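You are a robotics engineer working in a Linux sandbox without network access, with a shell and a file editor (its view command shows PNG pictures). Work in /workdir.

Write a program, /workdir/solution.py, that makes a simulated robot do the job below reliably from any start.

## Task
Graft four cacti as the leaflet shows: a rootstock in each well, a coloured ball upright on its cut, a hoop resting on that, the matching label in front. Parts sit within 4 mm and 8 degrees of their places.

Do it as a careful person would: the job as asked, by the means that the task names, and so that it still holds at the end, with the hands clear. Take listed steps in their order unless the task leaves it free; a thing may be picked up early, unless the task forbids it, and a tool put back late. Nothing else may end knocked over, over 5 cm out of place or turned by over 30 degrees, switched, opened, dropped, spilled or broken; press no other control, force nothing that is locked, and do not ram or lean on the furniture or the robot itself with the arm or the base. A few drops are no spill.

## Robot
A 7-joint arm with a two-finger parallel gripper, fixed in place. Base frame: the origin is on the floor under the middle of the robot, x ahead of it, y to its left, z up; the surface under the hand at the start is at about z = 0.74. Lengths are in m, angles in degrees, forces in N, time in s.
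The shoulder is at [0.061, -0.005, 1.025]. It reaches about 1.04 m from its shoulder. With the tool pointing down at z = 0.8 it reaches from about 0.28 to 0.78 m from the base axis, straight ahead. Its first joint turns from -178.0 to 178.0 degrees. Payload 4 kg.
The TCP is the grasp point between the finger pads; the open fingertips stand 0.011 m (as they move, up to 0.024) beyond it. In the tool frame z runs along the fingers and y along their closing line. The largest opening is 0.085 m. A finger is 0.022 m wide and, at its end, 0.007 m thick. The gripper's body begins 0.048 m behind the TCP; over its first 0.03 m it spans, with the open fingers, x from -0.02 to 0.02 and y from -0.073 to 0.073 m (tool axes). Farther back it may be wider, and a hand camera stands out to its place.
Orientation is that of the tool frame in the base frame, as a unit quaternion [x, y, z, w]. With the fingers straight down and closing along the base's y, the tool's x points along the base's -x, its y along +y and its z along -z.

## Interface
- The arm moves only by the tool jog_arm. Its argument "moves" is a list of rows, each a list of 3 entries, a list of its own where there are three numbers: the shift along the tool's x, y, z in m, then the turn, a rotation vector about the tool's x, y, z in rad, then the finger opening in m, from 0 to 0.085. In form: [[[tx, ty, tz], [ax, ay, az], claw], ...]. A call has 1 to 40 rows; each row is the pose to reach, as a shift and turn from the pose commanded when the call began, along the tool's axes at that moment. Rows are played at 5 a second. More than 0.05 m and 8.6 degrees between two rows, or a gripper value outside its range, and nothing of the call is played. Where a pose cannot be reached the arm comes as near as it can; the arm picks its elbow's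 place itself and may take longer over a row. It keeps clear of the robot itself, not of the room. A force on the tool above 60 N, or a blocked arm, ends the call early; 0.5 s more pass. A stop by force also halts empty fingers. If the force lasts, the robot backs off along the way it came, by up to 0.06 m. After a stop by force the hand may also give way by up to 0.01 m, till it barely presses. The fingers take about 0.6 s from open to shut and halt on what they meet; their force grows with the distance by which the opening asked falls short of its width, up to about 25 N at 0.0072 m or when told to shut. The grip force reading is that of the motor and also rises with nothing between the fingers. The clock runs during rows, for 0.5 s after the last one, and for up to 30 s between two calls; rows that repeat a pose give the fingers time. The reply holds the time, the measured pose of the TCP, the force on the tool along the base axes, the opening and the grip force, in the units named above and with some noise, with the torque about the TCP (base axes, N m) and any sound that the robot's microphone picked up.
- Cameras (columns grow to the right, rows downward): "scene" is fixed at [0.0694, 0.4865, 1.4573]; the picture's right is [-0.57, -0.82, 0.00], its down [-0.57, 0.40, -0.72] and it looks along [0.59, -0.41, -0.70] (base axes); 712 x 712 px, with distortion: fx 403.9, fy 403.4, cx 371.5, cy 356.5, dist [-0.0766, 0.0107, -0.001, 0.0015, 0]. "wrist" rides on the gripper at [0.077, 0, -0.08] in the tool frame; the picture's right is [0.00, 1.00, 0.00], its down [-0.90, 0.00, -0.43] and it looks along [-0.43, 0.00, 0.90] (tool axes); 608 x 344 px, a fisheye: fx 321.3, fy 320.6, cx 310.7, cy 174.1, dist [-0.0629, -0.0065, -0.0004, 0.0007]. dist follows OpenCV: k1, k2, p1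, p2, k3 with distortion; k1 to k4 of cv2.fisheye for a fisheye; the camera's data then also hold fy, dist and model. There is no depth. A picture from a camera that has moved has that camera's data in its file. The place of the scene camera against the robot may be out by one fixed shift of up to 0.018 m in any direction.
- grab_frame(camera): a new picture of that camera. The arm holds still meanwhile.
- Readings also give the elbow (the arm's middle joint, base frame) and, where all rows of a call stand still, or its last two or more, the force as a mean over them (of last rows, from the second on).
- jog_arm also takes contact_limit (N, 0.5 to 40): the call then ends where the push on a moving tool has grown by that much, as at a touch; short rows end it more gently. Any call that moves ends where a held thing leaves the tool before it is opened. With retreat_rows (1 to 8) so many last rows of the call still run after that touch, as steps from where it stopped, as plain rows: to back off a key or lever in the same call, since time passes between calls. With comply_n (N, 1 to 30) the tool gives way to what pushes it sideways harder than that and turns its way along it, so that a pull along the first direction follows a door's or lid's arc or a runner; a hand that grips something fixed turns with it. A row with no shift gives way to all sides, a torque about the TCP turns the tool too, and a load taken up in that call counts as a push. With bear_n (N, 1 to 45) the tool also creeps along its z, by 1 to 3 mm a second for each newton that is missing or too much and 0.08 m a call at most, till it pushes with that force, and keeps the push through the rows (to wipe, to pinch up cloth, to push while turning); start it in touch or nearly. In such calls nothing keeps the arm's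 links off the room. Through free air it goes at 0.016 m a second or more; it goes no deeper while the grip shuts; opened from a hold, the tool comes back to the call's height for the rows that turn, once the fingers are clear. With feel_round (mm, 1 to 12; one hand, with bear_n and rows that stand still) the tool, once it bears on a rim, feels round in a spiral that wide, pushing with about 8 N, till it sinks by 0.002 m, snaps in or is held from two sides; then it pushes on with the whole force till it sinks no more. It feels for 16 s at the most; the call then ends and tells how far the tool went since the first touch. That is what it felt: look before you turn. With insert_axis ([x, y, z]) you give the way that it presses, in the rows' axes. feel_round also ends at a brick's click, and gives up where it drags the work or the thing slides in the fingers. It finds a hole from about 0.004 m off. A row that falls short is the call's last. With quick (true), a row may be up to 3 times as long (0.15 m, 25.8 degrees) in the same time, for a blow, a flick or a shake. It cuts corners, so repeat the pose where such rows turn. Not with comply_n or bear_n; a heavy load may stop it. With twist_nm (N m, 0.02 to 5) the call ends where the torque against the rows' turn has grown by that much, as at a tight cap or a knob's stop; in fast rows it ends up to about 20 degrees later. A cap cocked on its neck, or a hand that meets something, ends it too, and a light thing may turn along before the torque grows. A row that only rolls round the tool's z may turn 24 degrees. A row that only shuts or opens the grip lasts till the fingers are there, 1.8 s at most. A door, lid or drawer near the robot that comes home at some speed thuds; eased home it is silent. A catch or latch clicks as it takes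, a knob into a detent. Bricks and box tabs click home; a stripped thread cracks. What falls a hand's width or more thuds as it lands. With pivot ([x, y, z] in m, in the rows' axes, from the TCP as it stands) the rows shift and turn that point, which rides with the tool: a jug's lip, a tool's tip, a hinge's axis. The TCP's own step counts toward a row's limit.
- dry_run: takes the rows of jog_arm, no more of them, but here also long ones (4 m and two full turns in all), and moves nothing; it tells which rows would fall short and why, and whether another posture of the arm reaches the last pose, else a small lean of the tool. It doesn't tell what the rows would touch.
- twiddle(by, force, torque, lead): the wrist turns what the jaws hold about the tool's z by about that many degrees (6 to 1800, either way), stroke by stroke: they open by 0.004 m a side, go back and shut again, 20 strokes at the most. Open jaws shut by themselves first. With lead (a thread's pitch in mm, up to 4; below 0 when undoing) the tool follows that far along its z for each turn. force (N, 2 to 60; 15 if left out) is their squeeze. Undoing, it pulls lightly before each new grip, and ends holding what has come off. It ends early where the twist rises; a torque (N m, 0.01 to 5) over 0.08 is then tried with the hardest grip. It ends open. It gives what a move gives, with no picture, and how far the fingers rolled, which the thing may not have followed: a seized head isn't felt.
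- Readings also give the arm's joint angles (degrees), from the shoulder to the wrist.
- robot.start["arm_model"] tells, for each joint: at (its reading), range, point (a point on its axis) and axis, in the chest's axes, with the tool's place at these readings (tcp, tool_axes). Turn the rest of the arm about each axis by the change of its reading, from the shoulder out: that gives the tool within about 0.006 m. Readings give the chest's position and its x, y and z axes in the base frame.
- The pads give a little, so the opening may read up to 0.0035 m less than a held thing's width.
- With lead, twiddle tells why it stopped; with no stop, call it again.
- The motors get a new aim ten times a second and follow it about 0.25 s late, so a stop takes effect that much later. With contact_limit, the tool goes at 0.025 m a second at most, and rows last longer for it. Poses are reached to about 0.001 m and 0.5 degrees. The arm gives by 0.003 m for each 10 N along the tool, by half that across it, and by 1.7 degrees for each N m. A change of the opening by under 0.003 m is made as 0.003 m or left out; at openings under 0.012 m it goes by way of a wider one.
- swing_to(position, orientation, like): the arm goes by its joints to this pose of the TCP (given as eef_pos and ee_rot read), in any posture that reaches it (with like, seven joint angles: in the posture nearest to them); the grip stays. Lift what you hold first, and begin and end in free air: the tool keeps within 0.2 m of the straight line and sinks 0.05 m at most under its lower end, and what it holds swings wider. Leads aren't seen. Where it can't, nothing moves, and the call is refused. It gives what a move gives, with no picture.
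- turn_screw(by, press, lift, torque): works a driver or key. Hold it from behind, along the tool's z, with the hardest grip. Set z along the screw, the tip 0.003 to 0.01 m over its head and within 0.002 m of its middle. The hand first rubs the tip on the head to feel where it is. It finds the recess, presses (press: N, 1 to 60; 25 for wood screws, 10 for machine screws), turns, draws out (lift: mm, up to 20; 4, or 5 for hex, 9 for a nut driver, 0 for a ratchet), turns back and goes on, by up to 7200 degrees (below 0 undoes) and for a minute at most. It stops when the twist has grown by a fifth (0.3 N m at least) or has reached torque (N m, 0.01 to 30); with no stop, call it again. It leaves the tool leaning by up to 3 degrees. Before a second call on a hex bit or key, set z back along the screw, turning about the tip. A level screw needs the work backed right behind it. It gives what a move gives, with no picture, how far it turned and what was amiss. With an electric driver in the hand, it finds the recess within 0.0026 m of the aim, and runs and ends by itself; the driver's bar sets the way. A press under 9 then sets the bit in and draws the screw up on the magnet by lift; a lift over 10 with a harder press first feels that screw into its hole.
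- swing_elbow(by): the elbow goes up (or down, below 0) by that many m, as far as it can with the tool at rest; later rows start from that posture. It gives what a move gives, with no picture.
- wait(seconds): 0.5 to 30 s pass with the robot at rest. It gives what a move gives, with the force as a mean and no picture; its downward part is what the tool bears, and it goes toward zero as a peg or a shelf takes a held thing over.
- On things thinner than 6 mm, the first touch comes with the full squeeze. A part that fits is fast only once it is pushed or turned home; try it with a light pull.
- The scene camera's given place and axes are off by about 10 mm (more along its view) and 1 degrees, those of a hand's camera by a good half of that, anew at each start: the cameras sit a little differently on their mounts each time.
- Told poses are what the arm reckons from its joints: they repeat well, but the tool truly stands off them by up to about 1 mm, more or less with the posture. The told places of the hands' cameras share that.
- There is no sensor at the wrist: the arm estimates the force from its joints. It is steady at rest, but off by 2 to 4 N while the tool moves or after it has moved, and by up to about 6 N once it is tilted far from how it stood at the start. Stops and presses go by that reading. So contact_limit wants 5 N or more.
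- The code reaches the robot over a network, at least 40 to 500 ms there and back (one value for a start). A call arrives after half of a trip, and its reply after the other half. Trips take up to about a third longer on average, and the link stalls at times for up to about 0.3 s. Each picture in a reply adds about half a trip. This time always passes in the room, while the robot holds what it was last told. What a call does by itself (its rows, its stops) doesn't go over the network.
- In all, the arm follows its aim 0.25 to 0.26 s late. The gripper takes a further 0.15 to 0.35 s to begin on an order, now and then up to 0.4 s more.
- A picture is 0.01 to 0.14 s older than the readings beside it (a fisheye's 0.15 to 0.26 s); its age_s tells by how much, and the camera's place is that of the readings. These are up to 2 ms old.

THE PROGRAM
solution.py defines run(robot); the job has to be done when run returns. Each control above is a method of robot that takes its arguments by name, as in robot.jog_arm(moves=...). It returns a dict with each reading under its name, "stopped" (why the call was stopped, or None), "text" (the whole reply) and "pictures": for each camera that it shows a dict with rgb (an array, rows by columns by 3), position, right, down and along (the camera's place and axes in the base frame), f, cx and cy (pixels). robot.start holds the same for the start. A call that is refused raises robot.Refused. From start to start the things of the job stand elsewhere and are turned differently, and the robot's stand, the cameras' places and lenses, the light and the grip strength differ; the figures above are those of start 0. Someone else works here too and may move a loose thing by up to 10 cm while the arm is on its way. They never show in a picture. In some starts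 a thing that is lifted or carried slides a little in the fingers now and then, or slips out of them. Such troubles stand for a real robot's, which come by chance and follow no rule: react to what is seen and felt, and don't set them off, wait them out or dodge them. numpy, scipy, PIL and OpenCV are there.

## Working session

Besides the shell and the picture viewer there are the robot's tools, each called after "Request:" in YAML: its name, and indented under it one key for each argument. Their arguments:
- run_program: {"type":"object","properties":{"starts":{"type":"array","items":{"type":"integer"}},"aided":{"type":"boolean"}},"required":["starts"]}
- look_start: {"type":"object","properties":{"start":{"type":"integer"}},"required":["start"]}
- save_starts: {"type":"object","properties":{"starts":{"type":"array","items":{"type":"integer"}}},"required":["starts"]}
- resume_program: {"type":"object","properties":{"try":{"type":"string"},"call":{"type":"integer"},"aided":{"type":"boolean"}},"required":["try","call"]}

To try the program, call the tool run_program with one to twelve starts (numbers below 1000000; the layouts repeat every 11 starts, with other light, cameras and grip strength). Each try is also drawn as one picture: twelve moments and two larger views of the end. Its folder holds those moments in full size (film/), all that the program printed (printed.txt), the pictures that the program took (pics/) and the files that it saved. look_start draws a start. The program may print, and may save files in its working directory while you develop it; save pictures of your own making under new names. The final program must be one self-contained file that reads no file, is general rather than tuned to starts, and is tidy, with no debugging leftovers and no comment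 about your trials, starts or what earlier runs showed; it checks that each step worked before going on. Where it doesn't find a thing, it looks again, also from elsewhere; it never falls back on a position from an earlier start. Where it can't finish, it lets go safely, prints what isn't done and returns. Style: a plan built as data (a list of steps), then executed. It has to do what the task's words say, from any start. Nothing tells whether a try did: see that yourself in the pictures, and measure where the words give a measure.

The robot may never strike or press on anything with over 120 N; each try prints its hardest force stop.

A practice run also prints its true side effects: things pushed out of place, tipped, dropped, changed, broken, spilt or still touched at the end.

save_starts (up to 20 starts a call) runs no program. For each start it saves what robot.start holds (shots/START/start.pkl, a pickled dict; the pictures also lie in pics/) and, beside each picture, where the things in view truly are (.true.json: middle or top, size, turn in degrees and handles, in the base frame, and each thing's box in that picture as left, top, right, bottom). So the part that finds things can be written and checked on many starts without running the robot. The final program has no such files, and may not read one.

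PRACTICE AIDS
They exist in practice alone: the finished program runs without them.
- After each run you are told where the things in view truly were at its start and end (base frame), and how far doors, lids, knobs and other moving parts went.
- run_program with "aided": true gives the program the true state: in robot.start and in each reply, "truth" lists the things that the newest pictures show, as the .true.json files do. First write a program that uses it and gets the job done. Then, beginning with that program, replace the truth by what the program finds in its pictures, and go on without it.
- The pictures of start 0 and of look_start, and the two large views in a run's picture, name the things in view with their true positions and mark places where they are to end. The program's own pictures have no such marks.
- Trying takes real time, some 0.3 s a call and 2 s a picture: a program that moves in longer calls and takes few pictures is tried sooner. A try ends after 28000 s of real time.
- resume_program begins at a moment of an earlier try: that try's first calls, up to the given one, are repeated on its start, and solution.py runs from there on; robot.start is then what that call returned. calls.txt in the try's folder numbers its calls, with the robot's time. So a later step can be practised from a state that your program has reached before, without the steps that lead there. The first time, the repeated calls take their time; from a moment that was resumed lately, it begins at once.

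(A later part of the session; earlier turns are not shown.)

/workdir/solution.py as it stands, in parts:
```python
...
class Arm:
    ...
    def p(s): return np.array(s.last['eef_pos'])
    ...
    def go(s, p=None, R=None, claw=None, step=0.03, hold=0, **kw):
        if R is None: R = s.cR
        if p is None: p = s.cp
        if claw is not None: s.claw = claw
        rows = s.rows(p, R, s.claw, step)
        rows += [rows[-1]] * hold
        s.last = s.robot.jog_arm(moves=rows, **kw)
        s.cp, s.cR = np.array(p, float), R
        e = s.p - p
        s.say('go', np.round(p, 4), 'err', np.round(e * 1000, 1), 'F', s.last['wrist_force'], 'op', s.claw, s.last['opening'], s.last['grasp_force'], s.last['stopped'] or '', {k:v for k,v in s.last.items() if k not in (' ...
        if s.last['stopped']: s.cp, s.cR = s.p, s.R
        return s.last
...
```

```bash
cd /workdir
cat > dev/p_view.py <<'EOF'
import numpy as np, cv2
from scipy.spatial.transform import Rotation
from scipy.optimize import least_squares
TABLE=0.74; BLOCK_TOP=0.774; PITCH=0.08
class View:
    def __init__(self, picture, mount=np.zeros(6)):
        self.rgb = np.asarray(picture["rgb"]).astype(np.float32)
        self.focal = np.array([picture["f"], picture.get("fy", picture["f"])])
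        self.middle = np.array([picture["cx"], picture["cy"]])
        self.dist = np.array(picture.get("dist", np.zeros(5)), float)
        self.fisheye = picture.get("model") == "fisheye"
        axes = np.array([picture["right"], picture["down"], picture["along"]], float).T
        self.told_axes = Rotation.from_matrix(axes).as_matrix()
        self.told_place = np.array(picture["position"], float)
        self.correct(mount)
    def correct(self, mount):
        self.place = self.told_place + self.told_axes @ mount[:3]
        self.axes = self.told_axes @ Rotation.from_rotvec(mount[3:]).as_matrix()
    def project(self, points):
        q = (np.asarray(points, float) - self.place) @ self.axes
        k = self.dist
        if self.fisheye:
            r = np.hypot(q[..., 0], q[..., 1]) + 1e-12
            t = np.minimum(np.arctan2(r, q[..., 2]), 1.6)
            flat = q[..., :2] * (t * np.polyval([k[3], k[2], k[1], k[0], 1], t * t) / r)[..., None]
        else:
            x, y = np.moveaxis(q[..., :2] / np.maximum(q[..., 2:], 1e-3), -1, 0)
            s = x * x + y * y
            gain = np.polyval([k[4], k[1], k[0], 1], s)
            flat = np.stack([x * gain + 2 * k[2] * x * y + k[3] * (s + 2 * x * x),
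                             y * gain + 2 * k[3] * x * y + k[2] * (s + 2 * y * y)], -1)
        return flat * self.focal + self.middle
    def sees(self, pixels, margin=2):
        h, w = self.rgb.shape[:2]
        u, v = pixels[..., 0], pixels[..., 1]
        inside = (u > margin) & (u < w - 1 - margin) & (v > margin) & (v < h - 1 - margin)
        if self.fisheye:
            inside &= np.linalg.norm((pixels - self.middle) / self.focal, axis=-1) < 0.93
        return inside
    def sample(self, points, image=None):
        px = self.project(points).astype(np.float32)
        return cv2.remap(self.rgb if image is None else image, px[..., 0], px[..., 1], cv2.INTER_LINEAR, borderMode=cv2.BORDER_REPLICATE), self.sees(px)

def spot_block(view):
    cell = 0.003
    xs, ys = np.arange(-0.2, 1.1, cell), np.arange(-1.0, 1.0, cell)
    grid = np.stack([*np.meshgrid(xs, ys), np.full((len(ys), len(xs)), BLOCK_TOP)], -1)
    rgb, seen = view.sample(grid)
    light = np.log(rgb[..., 0] + rgb[..., 1] + 10)
    inner = cv2.GaussianBlur(light, (0, 0), 1.0)
    def shifted(image, dx, dy):
        return cv2.warpAffine(image, np.float32([[1, 0, -dx / cell], [0, 1, -dy / cell]]), image.shape[::-1])
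    turns = np.radians(np.arange(0, 360, 30))
    steps = np.sort([shifted(inner, .031 * np.cos(a), .031 * np.sin(a)) - shifted(inner, .016 * np.cos(a), .016 * np.sin(a)) for a in turns], axis=0)
    wood = cv2.blur(((rgb[..., 0] > rgb[..., 1]) & (rgb[..., 1] > 1.15 * rgb[..., 2]) & (rgb[..., 1] > 0.55 * rgb[..., 0])).astype(np.float32), (21, 21))
    well = (np.clip(steps[:6].mean(0), 0, 0.4) * seen * wood).astype(np.float32)
    best = (0, None)
    for yaw in np.radians(np.arange(-90, 90, 2.0)):
        row = [shifted(well, -y * np.sin(yaw), y * np.cos(yaw)) for y in PITCH * np.array([1.5, .5, -.5, -1.5])]
        score = np.minimum(np.minimum(row[0], row[1]), np.minimum(row[2], row[3])) + sum(row) / 4
        j, i = np.unravel_index(score.argmax(), score.shape)
        if score[j, i] > best[0]:
            facing = yaw if xs[i] * np.cos(yaw) + ys[j] * np.sin(yaw) > 0 else yaw - np.pi * np.sign(yaw)
            best = (score[j, i], (xs[i], ys[j], np.degrees(facing)), min(r[j,i] for r in row))
    return best
EOF
cat > dev/t1.py <<'EOF'
import sys,pickle,json,time; sys.path.insert(0,'dev')
from p_view import *
for s in range(20):
    d=pickle.load(open(f'shots/{s}/start.pkl','rb'))
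    T=[t for c in ('scene','wrist') for t in json.load(open(f'shots/{s}/pics/000_{c}.true.json'))['things'] if t['name']=='pink plant label'][0]
    yaw=T['yaw']+90; Rz=Rotation.from_euler('z',yaw,degrees=True).as_matrix()[:2,:2]
    o=''
    for c in ('scene','wrist'):
        t0=time.time(); sc,b,m=spot_block(View(d['pictures'][c]))
        o+=' | %.2f %.2f %s %.0f'%(sc,m,np.round(Rz.T@(np.array(b[:2])-T['centre'][:2]),3),b[2]-yaw)
    print(s,o,'%.1f'%(time.time()-t0))
EOF
python3 dev/t1.py
```

```text
0  | 0.79 0.39 [0.083 0.268] 1 | 0.80 0.40 [0.086 0.256] -1 0.3
1  | 0.80 0.40 [0.083 0.247] -1 | 0.20 0.00 [0.097 0.107] 5 0.3
2  | 0.75 0.37 [0.078 0.256] 2 | 0.42 0.11 [0.076 0.254] 0 0.3
3  | 0.66 0.33 [0.076 0.261] -2 | 0.60 0.25 [0.074 0.255] 0 0.3
4  | 0.69 0.35 [0.069 0.267] -1 | 0.21 0.00 [0.087 0.24 ] 1 0.3
5  | 0.74 0.36 [0.078 0.227] 0 | 0.22 0.00 [0.087 0.251] 0 0.3
6  | 0.80 0.40 [0.093 0.252] 0 | 0.31 0.01 [0.097 0.267] -4 0.3
7  | 0.80 0.40 [0.062 0.265] 0 | 0.19 0.00 [0.079 0.261] 2 0.3
8  | 0.80 0.40 [0.074 0.226] -1 | 0.31 0.07 [0.076 0.269] 3 0.3
9  | 0.80 0.40 [0.088 0.261] 0 | 0.76 0.37 [0.09  0.252] 0 0.3
10  | 0.78 0.38 [0.094 0.263] -2 | 0.43 0.14 [0.081 0.271] 2 0.3
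11  | 0.45 0.17 [0.086 0.213] 1 | 0.80 0.40 [0.08  0.254] -1 0.3
12  | 0.79 0.39 [0.073 0.262] -1 | 0.77 0.38 [0.089 0.257] -1 0.3
13  | 0.76 0.38 [0.076 0.269] 0 | 0.79 0.39 [0.082 0.257] 0 0.3
14  | 0.61 0.28 [0.093 0.301] -2 | 0.80 0.40 [0.082 0.241] -2 0.3
15  | 0.58 0.28 [0.075 0.269] 1 | 0.80 0.40 [0.078 0.265] -1 0.3
16  | 0.80 0.40 [0.129 0.269] 0 | 0.80 0.40 [0.072 0.257] 0 0.3
17  | 0.77 0.38 [0.116 0.232] 0 | 0.80 0.40 [0.091 0.255] 0 0.3
18  | 0.77 0.38 [0.102 0.235] 0 | 0.76 0.37 [0.086 0.264] 0 0.3
19  | 0.73 0.36 [0.089 0.289] -3 | 0.79 0.40 [0.078 0.26 ] -1 0.3
```

```bash
cd /workdir; mkdir -p src; cat > src/00_head.py <<'EOF'
"""Graft a row of four cacti: rootstocks, balls, hoops and labels, in the leaflet's order.

Lengths are in m and angles in degrees. The frames of the block and the rack have
x towards the back of the table, y to the left along the row and z as in the base frame.
"""
from dataclasses import dataclass, replace

import cv2
import numpy as np
from scipy.optimize import least_squares
from scipy.spatial.transform import Rotation

UP = np.array([0.0, 0.0, 1.0])

# The table, the block and the rack.
TABLE = 0.74
WOOD_TOP = 0.774
WELL_FLOOR = 0.750
CHAMFER = 0.0015
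WELLS_Y = 0.08 * np.array([1.5, 0.5, -0.5, -1.5])
LEG_X = 0.038
SLOT_X = -0.066

EOF
cat > src/10_geometry.py <<'EOF'

class Trouble(Exception):
    """A step did not go as it should."""


# ---------------------------------------------------------------- geometry

def turn(axis, angle):
    return Rotation.from_euler(axis, angle, degrees=True).as_matrix()


def at_height(point, z):
    return np.array([point[0], point[1], z])


def unit(vectors):
    return vectors / (np.linalg.norm(vectors, axis=-1, keepdims=True) + 1e-12)


@dataclass(frozen=True)
class Frame:
    """Where something stands on the table, and how it is turned."""
    x: float
    y: float
    yaw: float

    @property
    def axes(self):
        return turn("z", self.yaw)

    def world(self, local):
        return np.asarray(local, float) @ self.axes.T + [self.x, self.y, 0.0]

    def local(self, world):
        return (np.asarray(world, float) - [self.x, self.y, 0.0]) @ self.axes


@dataclass(frozen=True)
class Pose:
    """The hand: its camera looks towards `heading`, and its fingers lean that way by `tilt`."""
    place: np.ndarray
    heading: float
    tilt: float = 0.0

    @property
    def axes(self):
        return turn("z", self.heading) @ turn("y", 180.0 - self.tilt)

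    def shifted(self, by):
        return replace(self, place=self.place + by)

    def raised_to(self, z):
        return replace(self, place=at_height(self.place, z))

    @staticmethod
    def bringing(tool_point, target, heading, tilt=0.0):
        """The pose that brings a point given in the tool frame to `target`."""
        pose = Pose(np.asarray(target, float), heading, tilt)
        return pose.shifted(-pose.axes @ np.asarray(tool_point, float))

EOF
cat > src/20_view.py <<'EOF'

# ---------------------------------------------------------------- cameras

class View:
    """A picture together with the model of the camera that took it."""

    def __init__(self, picture, mount=np.zeros(6)):
        self.rgb = np.asarray(picture["rgb"]).astype(np.float32)
        self.focal = np.array([picture["f"], picture.get("fy", picture["f"])])
        self.middle = np.array([picture["cx"], picture["cy"]])
        self.dist = np.array(picture.get("dist", np.zeros(5)), float)
        self.fisheye = picture.get("model") == "fisheye"
        axes = np.array([picture["right"], picture["down"], picture["along"]], float).T
        self.told_axes = Rotation.from_matrix(axes).as_matrix()
        self.told_place = np.array(picture["position"], float)
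        self.correct(mount)

    def correct(self, mount):
        """Allow for the camera's shift and turn on its mount (in its own axes)."""
        self.place = self.told_place + self.told_axes @ mount[:3]
        self.axes = self.told_axes @ Rotation.from_rotvec(mount[3:]).as_matrix()

    def project(self, points):
        q = (np.asarray(points, float) - self.place) @ self.axes
        k = self.dist
        if self.fisheye:
            r = np.hypot(q[..., 0], q[..., 1]) + 1e-12
            t = np.minimum(np.arctan2(r, q[..., 2]), 1.6)
            flat = q[..., :2] * (t * np.polyval([*k[3::-1], 1], t * t) / r)[..., None]
        else:
            x, y = np.moveaxis(q[..., :2] / np.maximum(q[..., 2:], 1e-3), -1, 0)
            s = x * x + y * y
            gain = np.polyval([k[4], k[1], k[0], 1], s)
            flat = np.stack([x * gain + 2 * k[2] * x * y + k[3] * (s + 2 * x * x),
                             y * gain + 2 * k[3] * x * y + k[2] * (s + 2 * y * y)], -1)
        return flat * self.focal + self.middle

    def rays(self, pixels):
        """Directions in the base frame of the hand camera's pixels."""
        flat = (np.asarray(pixels, float) - self.middle) / self.focal
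        bent = np.linalg.norm(flat, axis=-1, keepdims=True)
        t = bent
        for _ in range(10):
            t = bent / np.polyval([*self.dist[3::-1], 1], t * t)
        return np.concatenate([np.sin(t) * unit(flat), np.cos(t)], -1) @ self.axes.T

    def on_level(self, pixels, z):
        """Where the pixels' rays meet the level plane at height z."""
        rays = self.rays(pixels)
        return self.place + rays * (z - self.place[2]) / np.minimum(rays[..., 2:], -1e-3)

    def sees(self, pixels, margin=2):
        height, width = self.rgb.shape[:2]
        u, v = pixels[..., 0], pixels[..., 1]
        inside = (u > margin) & (u < width - 1 - margin) & (v > margin) & (v < height - 1 - margin)
        if self.fisheye:
            inside &= np.linalg.norm((pixels - self.middle) / self.focal, axis=-1) < 0.93
        return inside

    def level_map(self, xs, ys, z, frame=Frame(0.0, 0.0, 0.0)):
        """The picture as it falls on a level plane (rows by ys, columns by xs), and what is seen."""
        grid = np.stack([*np.meshgrid(xs, ys), np.full((len(ys), len(xs)), z)], -1)
        pixels = self.project(frame.world(grid))
        return sample(self.rgb, pixels), self.sees(pixels)


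def sample(image, pixels):
    pixels = pixels.astype(np.float32)
    return cv2.remap(image, pixels[..., 0], pixels[..., 1], cv2.INTER_LINEAR,
                     borderMode=cv2.BORDER_REPLICATE)

EOF
cat > src/30_block.py <<'EOF'

# ---------------------------------------------------------------- finding the block

HOLE, SLOT = (0.0027, 0.0027), (0.0015, 0.0065)
BLOCK_MARKS = [(x, y, size) for y in WELLS_Y
               for x, size in ((SLOT_X, SLOT), (-LEG_X, HOLE), (LEG_X, HOLE))]


def is_wood(rgb):
    red, green, blue = np.moveaxis(rgb, -1, 0)
    return (red > green) & (green > 1.15 * blue) & (green > 0.55 * red) & (red > 40)


def spot_block(view):
    """A rough frame of the block from its row of four dark wells, or None."""
    cell = 0.003
    xs, ys = np.arange(-0.3, 1.1, cell), np.arange(-1.0, 1.0, cell)
    rgb, seen = view.level_map(xs, ys, WOOD_TOP)
    light = cv2.GaussianBlur(np.log(rgb[..., 0] + rgb[..., 1] + 10), (0, 0), 1.0)

    def beside(image, distance, angle):
        dx, dy = distance / cell * turn("z", angle)[:2, 0]
        return cv2.warpAffine(image, np.float32([[1, 0, -dx], [0, 1, -dy]]), image.shape[::-1])

    rims = np.sort([beside(light, 0.031, a) - beside(light, 0.016, a) for a in range(0, 360, 30)], 0)
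    wood = cv2.blur(is_wood(rgb).astype(np.float32), (21, 21))
    well = (np.clip(rims[:6].mean(0), 0, 0.4) * seen * wood).astype(np.float32)
    best, found = 0.4, None
    for yaw in range(-90, 90, 2):
        row = np.array([beside(well, y, yaw + 90) for y in WELLS_Y])
        score = cv2.GaussianBlur(row.min(0) + row.mean(0), (0, 0), 1.0)
        j, i = np.unravel_index(score.argmax(), score.shape)
        if score[j, i] > best:
            faces_robot = turn("z", yaw)[:2, 0] @ [xs[i], ys[j]] > 0
            best, found = score[j, i], Frame(xs[i], ys[j], yaw if faces_robot else yaw + 180)
    return found


def find_marks(view, frame, marks, slack):
    """The dark holes and slots near their expected places: local points and their pixels."""
    cell, z = 0.00025, WOOD_TOP - CHAMFER
    points, pixels = [], []
    for x, y, (half_x, half_y) in marks:
        steepness = unit(view.place - frame.world([x, y, z]))[2]
        if steepness < 0.72:
            continue
        nx, ny, ns = (int((h + 0.003) / cell) for h in (half_x, half_y, slack - 0.003))
        gx, gy = np.meshgrid(np.arange(-nx, nx + 1) * cell, np.arange(-ny, ny + 1) * cell)
        if half_x == half_y:
            shape = np.hypot(gx, gy) > half_x
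        else:
            shape = (abs(gx) > half_x) | (abs(gy) > half_y)
        xs, ys = (np.arange(-n - ns, n + ns + 1) * cell for n in (nx, ny))
        rgb, seen = view.level_map(x + xs, y + ys, z, frame)
        if seen.mean() < 0.9:
            continue
        pattern = cv2.GaussianBlur(shape.astype(np.float32), (0, 0), 2.0)
        match = cv2.matchTemplate(rgb[..., 0] + rgb[..., 1], pattern, cv2.TM_CCOEFF_NORMED)
        j, i = np.unravel_index(match.argmax(), match.shape)
        if match[j, i] < 0.65 or not (0 < i < 2 * ns and 0 < j < 2 * ns):
            continue
        if is_wood(rgb[j:j + 2 * ny + 1, i:i + 2 * nx + 1])[pattern > 0.99].mean() < 0.97:
            continue
        dx = (i - ns + peak_offset(*match[j, i - 1:i + 2])) * cell
        dy = (j - ns + peak_offset(*match[j - 1:j + 2, i])) * cell
        points.append([x, y, z])
        pixels.append(view.project(frame.world([x + dx, y + dy, z])))
    return np.reshape(points, (-1, 3)), np.reshape(pixels, (-1, 2))


def peak_offset(before, peak, after):
    return 0.5 * (before - after) / np.minimum(before - 2 * peak + after, -1e-9)


def refine_frame(view, frame, marks, slack, least):
    """The frame fitted to the marks that this view shows, or None if it shows too few."""
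    points, pixels = find_marks(view, frame, marks, slack)
    if len(points) < least:
        return None

    def misses(v):
        miss = view.project(Frame(*v).world(points)) - pixels
        return np.append(miss, (v[2] - frame.yaw) * 0.01 / slack)

    fit = least_squares(misses, [frame.x, frame.y, frame.yaw], x_scale=[1e-3, 1e-3, 1],
                        loss="soft_l1", f_scale=0.7)
    return Frame(*fit.x) if np.median(abs(fit.fun)) < 2.5 else None


def calibrate(views, block):
    """Fit the hand camera's mount and the block's frame to views from several sides."""
    mount = np.zeros(6)
    for slack in (0.012, 0.004):
        sightings = []
        for view in views:
            own = refine_frame(view, block, BLOCK_MARKS, slack, 4)
            if own:
                sightings.append((view, *find_marks(view, own, BLOCK_MARKS, 0.005)))
        if len(sightings) < 3:
            raise Trouble("the block's holes are not seen well enough to calibrate the camera")

        def misses(v):
            rows = [v[:3] / 0.01, v[3:6] / 0.02]
            for view, points, pixels in sightings:
                view.correct(v[:6])
                rows.append((view.project(Frame(*v[6:]).world(points)) - pixels).ravel())
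            return np.concatenate(rows)

        fit = least_squares(misses, [*mount, block.x, block.y, block.yaw], loss="soft_l1",
                            x_scale=[1e-3] * 3 + [1e-2] * 3 + [1e-3, 1e-3, 1])
        mount, block = fit.x[:6], Frame(*fit.x[6:])
        for view in views:
            view.correct(mount)
    note('calib', np.round(mount[:3] * 1000, 1), np.round(np.degrees(mount[3:]), 2), block, [len(s[1]) for s in sightings], np.sqrt(np.mean(fit.fun ** 2)))  # DEV
    if np.median(abs(fit.fun)) > 1.5:
        raise Trouble("the views of the block do not agree")
    return mount, block

EOF
cat > src/60_arm.py <<'EOF'

# ---------------------------------------------------------------- the arm

class Dropped(Trouble):
    """The held part has left the fingers."""


class Arm:
    """Moves the hand through poses and keeps track of the pose that it was told."""

    def __init__(self, robot):
        self.robot = robot
        self.reading = robot.start
        self.opening = min(float(robot.start["opening"]), 0.085)
        model = robot.start["arm_model"]
        joints = np.array(model["point"]) + robot.start["chest position"]
        tcp = np.array(model["tcp"]) + robot.start["chest position"]
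        self.shoulder = at_height(joints[0], joints[1][2])
        self.span = np.linalg.norm(joints[3] - joints[1]) + np.linalg.norm(joints[5] - joints[3])
        self.hand_length = np.linalg.norm(tcp - joints[5])
        self.adopt_measured()

    @property
    def place(self):
        return np.array(self.reading["eef_pos"], float)

    @property
    def axes(self):
        return Rotation.from_quat(self.reading["ee_rot"]).as_matrix()

    def adopt_measured(self):
        self.aim_place, self.aim_axes = self.place, self.axes
        closing, along = self.axes[:, 1], self.axes[:, 2]
        heading = np.degrees(np.arctan2(-closing[0], closing[1]))
        tilt = np.degrees(np.arctan2(along @ turn("z", heading)[:, 0], -along[2]))
        pose = Pose(self.place, heading, tilt)
        wound = self.bearing(pose) + self.reading["joint angles"][6] + 180
        self.pose = replace(pose, heading=heading + 360 * round((wound - heading) / 360))

    def wrist(self, pose):
        return pose.place - self.hand_length * pose.axes[:, 2] - self.shoulder

    def bearing(self, pose):
        x, y, _ = self.wrist(pose)
        return np.degrees(np.arctan2(y, x))

    def reaches(self, pose):
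        return 0.3 < np.linalg.norm(self.wrist(pose)) < self.span - 0.014

    def unwound(self, pose):
        """The same pose with the heading that keeps the last joint off its stop."""
        lowest = self.bearing(pose) - 30
        return replace(pose, heading=lowest + (pose.heading - lowest) % 360)

    def swing(self, pose):
        """Go to a pose in free air with the elbow up."""
        pose = self.unwound(pose)
        bearing = self.bearing(pose)
        like = [bearing, 30, 0, 80, 0, 70, np.clip(pose.heading - bearing - 180, -170, 170)]
        try:
            self.reading = self.robot.swing_to(
                position=pose.place.tolist(), like=[float(a) for a in like],
                orientation=Rotation.from_matrix(pose.axes).as_quat().tolist())
            self.adopt_measured()
        except self.robot.Refused:
            note('swing refused')  # DEV
            pass
        self.move(pose)

    def path(self, goals, speed):
        """Poses five to the second along straight, eased legs through the goals."""
        poses, here = [], self.pose
        for goal in map(self.unwound, goals):
            shift = goal.place - here.place
            spin, lean = goal.heading - here.heading, goal.tilt - here.tilt
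            steps = max(np.linalg.norm(shift) / (0.2 * speed), np.hypot(spin, lean) / 8.0)
            paces = np.ones(int(np.ceil(steps + 1e-9)))
            if speed > 0.05 and len(paces) > 1:
                paces = np.concatenate([[0.35], paces, [0.35]])
            poses += [Pose(here.place + s * shift, here.heading + s * spin, here.tilt + s * lean)
                      for s in np.cumsum(paces) / paces.sum()]
            here = goal
        return poses

    def play(self, poses, **options):
        """Play the poses; returns why the arm stopped early, or None."""
        for first in range(0, len(poses), 40):
            batch = poses[first:first + 40]
            rows = [[((pose.place - self.aim_place) @ self.aim_axes).tolist(),
                     Rotation.from_matrix(self.aim_axes.T @ pose.axes).as_rotvec().tolist(),
                     self.opening] for pose in batch]
            self.reading = self.robot.jog_arm(moves=rows, **options)
            stopped = self.reading["stopped"]
            if stopped:
                self.adopt_measured()
                if "left the tool" in stopped:
                    raise Dropped("it slipped out of the fingers")
                return stopped
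            self.pose = batch[-1]
            self.aim_place, self.aim_axes = self.pose.place, self.pose.axes
        return None

    def move(self, *goals, speed=0.2, opening=None):
        """Move through free air."""
        if opening is not None:
            self.opening = opening
        stopped = self.play(self.path(goals, speed))
        if stopped:
            raise Trouble(f"the arm was held up ({stopped})")
        miss = self.place - self.aim_place
        twist = Rotation.from_matrix(self.axes @ self.aim_axes.T).as_rotvec()
        if np.linalg.norm(miss) > 0.006 or np.linalg.norm(twist) > 0.04:
            self.adopt_measured()
            raise Trouble("a pose is out of reach")
        self.aim_place = self.aim_place + 0.4 * miss
        self.aim_axes = Rotation.from_rotvec(0.4 * twist).as_matrix() @ self.aim_axes

EOF
cat > dev/hook.py <<'EOF'

# ---- development hook
import pickle as _pk, traceback as _tb
_out = []
def note(*a):
    if not _out: _out.append(open('out.txt', 'w'))
    with np.printoptions(precision=4, suppress=True, linewidth=200):
        print(*[round(float(x), 4) if isinstance(x, (float, np.floating)) else x for x in a], file=_out[0], flush=True)
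Frame.__repr__ = lambda s: 'F(%.4f %.4f %.2f)' % (s.x, s.y, s.yaw)
Pose.__repr__ = lambda s: 'P(%.4f %.4f %.4f h%.1f t%.1f)' % (*s.place, s.heading, s.tilt)
class _Spy:
    def __init__(s, robot):
        s.r = robot; s.start = robot.start; s.Refused = robot.Refused; s.n = 0
        s.f = open('log.pkl', 'wb'); s.dump('start', {}, robot.start); s.calls = open('moves.txt', 'w')
    def dump(s, name, kw, r):
        r = dict(r)
        r['pictures'] = {c: dict(p, rgb=cv2.imencode('.png', np.asarray(p['rgb']))[1].tobytes()) for c, p in (r.get('pictures') or {}).items()}
        if name not in ('grab_frame', 'start'): r.pop('truth', None)
        _pk.dump((name, kw, r), s.f); s.f.flush()
    def __getattr__(s, name):
        def call(**kw):
            r = getattr(s.r, name)(**kw); s.n += 1; s.dump(name, kw, r)
            if name == 'grab_frame':
                _Spy.truth = r.get('truth'); note('  [pic %d]' % s.n)
            elif 'eef_pos' in r:
                print(s.n, name, r['clock'], r['eef_pos'], r['joint angles'], r['wrist_force'], r['opening'], r['grasp_force'], r.get('heard', ''), (r['stopped'] or '')[:60], file=s.calls, flush=True)
                if r.get('heard') or (r['stopped'] and 'as was asked' not in r['stopped']): note('  [call %d]' % s.n, r.get('heard'), r['stopped'])
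            return r
        return call
_Spy.truth = None
def truly(name, near):
    T = [t for t in (_Spy.truth or []) if name in t['name']]
    if not T: return ''
    t = min(T, key=lambda t: np.linalg.norm(np.array(t['centre']) - near))
    return 'TRUE-est %s yaw %s tilt %s' % (np.round((np.array(t['centre']) - near) * 1000, 1), t['yaw'], t['tilt'])
_run = run
def run(robot):
    try: _run(_Spy(robot))
    except Exception: note(_tb.format_exc()); raise
EOF
cat > dev/collect.py <<'EOF'
def run(robot):
    arm = Arm(robot)
    block = spot_block(View(robot.start['pictures']['scene']))
    def look(x, y, z, h, t=0):
        arm.move(Pose(block.world([x, y, z]), block.yaw + h, t))
        return View(robot.grab_frame(camera='wrist')['pictures']['wrist'])
    arm.swing(Pose(block.world([-0.02, 0, 1.0]), block.yaw + 20))
    v = View(robot.grab_frame(camera='wrist')['pictures']['wrist'])
    block = spot_block(v); note(block)
    block = refine_frame(v, block, BLOCK_MARKS, 0.012, 6); note(block)
    views = [v, look(-0.02, 0, 0.87, 90), look(-0.05, 0, 0.86, 180), look(-0.02, -0.04, 0.88, 270, 10), look(0.0, 0, 0.86, 15, 5)]
    mount, block = calibrate(views, block)
    look(0.10, 0, 0.98, 10, 25)
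    look(-0.02, -0.33, 0.98, 0, 10)
    look(-0.05, -0.33, 0.94, 0, 20)
    look(-0.05, 0.25, 1.0, 60)
    look(0.05, 0.28, 1.0, 80)
    look(-0.1, 0.3, 0.95, 100)
    arm.move(arm.pose, opening=0.03); arm.move(arm.pose); robot.grab_frame(camera='wrist')
EOF
cat src/00_head.py src/10_geometry.py src/20_view.py src/30_block.py src/60_arm.py dev/collect.py dev/hook.py > solution.py; python3 -c "import solution"; df -h /workdir | tail -1
```

```text
/dev/vda        252G  1.5G   80G   2% /
```

Request:
run_program:
  starts: [17]
  aided: true

```text
start 17: the program ran to its end; ended at 60 s after 26 calls; force stops 0; side effects: none; picture: runs/007_start17/film.png
truly, at the start (base frame, m): potted rootstock middle [0.583, 0.108, 0.785], turned -93.0 degrees; red cactus ball middle [0.541, 0.221, 0.753], turned -78.0 degrees; grafting hoop middle [0.621, -0.405, 0.812], turned 4.0 degrees; red plant label middle [0.535, -0.459, 0.782], turned -86.0 degrees; potted rootstock middle [0.604, 0.194, 0.785], turned -166.0 degrees; yellow cactus ball middle [0.428, -0.015, 0.753], turned -88.0 degrees; grafting hoop middle [0.625, -0.455, 0.812], turned 4.0 degrees; yellow plant label middle [0.541, -0.559, 0.782], turned -86.0 degrees; potted rootstock middle [0.685, 0.055, 0.785], turned -70.0 degrees; pink cactus ball middle [0.439, 0.196, 0.753], turned -110.0 degrees; grafting hoop middle [0.628, -0.505, 0.812], turned 4.0 degrees; pink plant label middle [0.531, -0.409, 0.782], turned -86.0 degrees; potted rootstock middle [0.725, 0.249, 0.785], turned -61.0 degrees; orange cactus ball middle [0.455, 0.14, 0.753], turned -117.0 degrees; grafting hoop middle [0.631, -0.555, 0.812], turned 4.0 degrees; orange plant label middle [0.538, -0.509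, 0.782], turned -86.0 degrees
truly, at the end (base frame, m): potted rootstock middle [0.583, 0.108, 0.785], turned -93.0 degrees; red cactus ball middle [0.541, 0.221, 0.753], turned -78.0 degrees; grafting hoop middle [0.621, -0.405, 0.812], turned 4.0 degrees; red plant label middle [0.535, -0.459, 0.782], turned -86.0 degrees; potted rootstock middle [0.604, 0.194, 0.785], turned -166.0 degrees; yellow cactus ball middle [0.428, -0.015, 0.753], turned -88.0 degrees; grafting hoop middle [0.625, -0.455, 0.812], turned 4.0 degrees; yellow plant label middle [0.541, -0.559, 0.782], turned -86.0 degrees; potted rootstock middle [0.685, 0.055, 0.785], turned -70.0 degrees; pink cactus ball middle [0.439, 0.196, 0.753], turned -110.0 degrees; grafting hoop middle [0.628, -0.505, 0.812], turned 4.0 degrees; pink plant label middle [0.531, -0.409, 0.782], turned -86.0 degrees; potted rootstock middle [0.725, 0.249, 0.785], turned -61.0 degrees; orange cactus ball middle [0.455, 0.14, 0.753], turned -117.0 degrees; grafting hoop middle [0.631, -0.555, 0.812], turned 4.0 degrees; orange plant label middle [0.538, -0.509, 0.782], turned -86.0 degrees
```

```bash
cd /workdir; D=$(ls -d runs/* | tail -1); cat $D/out.txt $D/moves.txt
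```

```text
  [pic 3]
F(0.6000 -0.1420 4.00)
F(0.6021 -0.1437 4.16)
  [pic 5]
  [pic 7]
  [pic 9]
  [pic 11]
calib [ 2.5 -4.6 10. ] [-0.02  0.24 -0.42] F(0.5991 -0.1424 4.46) [11, 6, 11, 9] 0.4466
  [pic 13]
  [pic 15]
  [pic 17]
  [pic 19]
  [pic 21]
  [pic 23]
  [pic 26]
1 swing_to 15.4 [0.6099, -0.1707, 0.9999] [-13.7, 39.1, 7.9, 58.7, -4.9, 82.8, -135.5] [0.4, 0.9, 1.9] 0.0853 0.1  
2 jog_arm 16.5 [0.6103, -0.1697, 1.0006] [-13.6, 38.5, 7.8, 59.7, -5.0, 81.7, -135.4] [1.1, 2.4, 2.5] 0.0853 0.2  
4 jog_arm 20.7 [0.5822, -0.1444, 0.8696] [-21.0, 41.1, -9.4, 80.9, 7.3, 58.4, -76.0] [1.3, 1.1, 1.1] 0.0853 0.0  
6 jog_arm 25.0 [0.5526, -0.1473, 0.8601] [-36.2, 43.2, -33.5, 86.9, 26.5, 58.1, -0.1] [1.2, 1.0, 2.0] 0.0853 0.1  
8 jog_arm 29.2 [0.5856, -0.1852, 0.8801] [-39.9, 49.7, -49.6, 80.4, 49.3, 69.5, 76.2] [0.7, 1.3, -0.1] 0.0853 0.0  
10 jog_arm 37.4 [0.6018, -0.1437, 0.8605] [-13.8, 41.0, 5.1, 82.5, -8.1, 52.9, -138.6] [-0.6, 0.2, 2.0] 0.0853 0.1  
12 jog_arm 40.4 [0.699, -0.1349, 0.9803] [-17.2, 35.3, 1.6, 74.7, -18.4, 50.0, -137.9] [-0.8, 1.0, 1.1] 0.0853 0.0  
14 jog_arm 44.1 [0.6037, -0.4731, 0.9798] [-43.6, 64.8, 9.2, 10.1, -16.3, 98.7, -132.0] [-1.2, -0.7, 2.6] 0.0853 0.1  
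16 jog_arm 46.4 [0.575, -0.4752, 0.94] [-49.0, 50.5, 2.2, 50.8, -19.4, 67.9, -119.6] [0.3, 0.8, 1.9] 0.0853 0.1  
18 jog_arm 51.4 [0.5299, 0.1031, 0.9994] [5.9, 26.0, -9.8, 82.0, 4.5, 72.2, -131.5] [0.5, -0.5, 1.4] 0.0853 0.1  
20 jog_arm 54.0 [0.6272, 0.1403, 0.9994] [7.6, 41.3, -13.8, 55.8, 8.9, 83.9, -114.8] [-1.7, -0.1, 2.3] 0.0853 0.1  
22 jog_arm 56.5 [0.4757, 0.1481, 0.9506] [4.6, 24.9, -21.1, 95.1, 9.8, 61.7, -104.1] [0.6, 0.8, 1.9] 0.0853 0.0  
24 jog_arm 58.6 [0.4768, 0.1487, 0.9497] [4.7, 25.2, -21.1, 94.8, 9.8, 61.9, -104.2] [0.8, 0.1, 1.3] 0.0307 0.0  
25 jog_arm 59.7 [0.4768, 0.1487, 0.9498] [4.7, 25.2, -21.1, 94.8, 9.8, 61.9, -104.2] [0.9, 0.1, 1.2] 0.0307 0.2  
```

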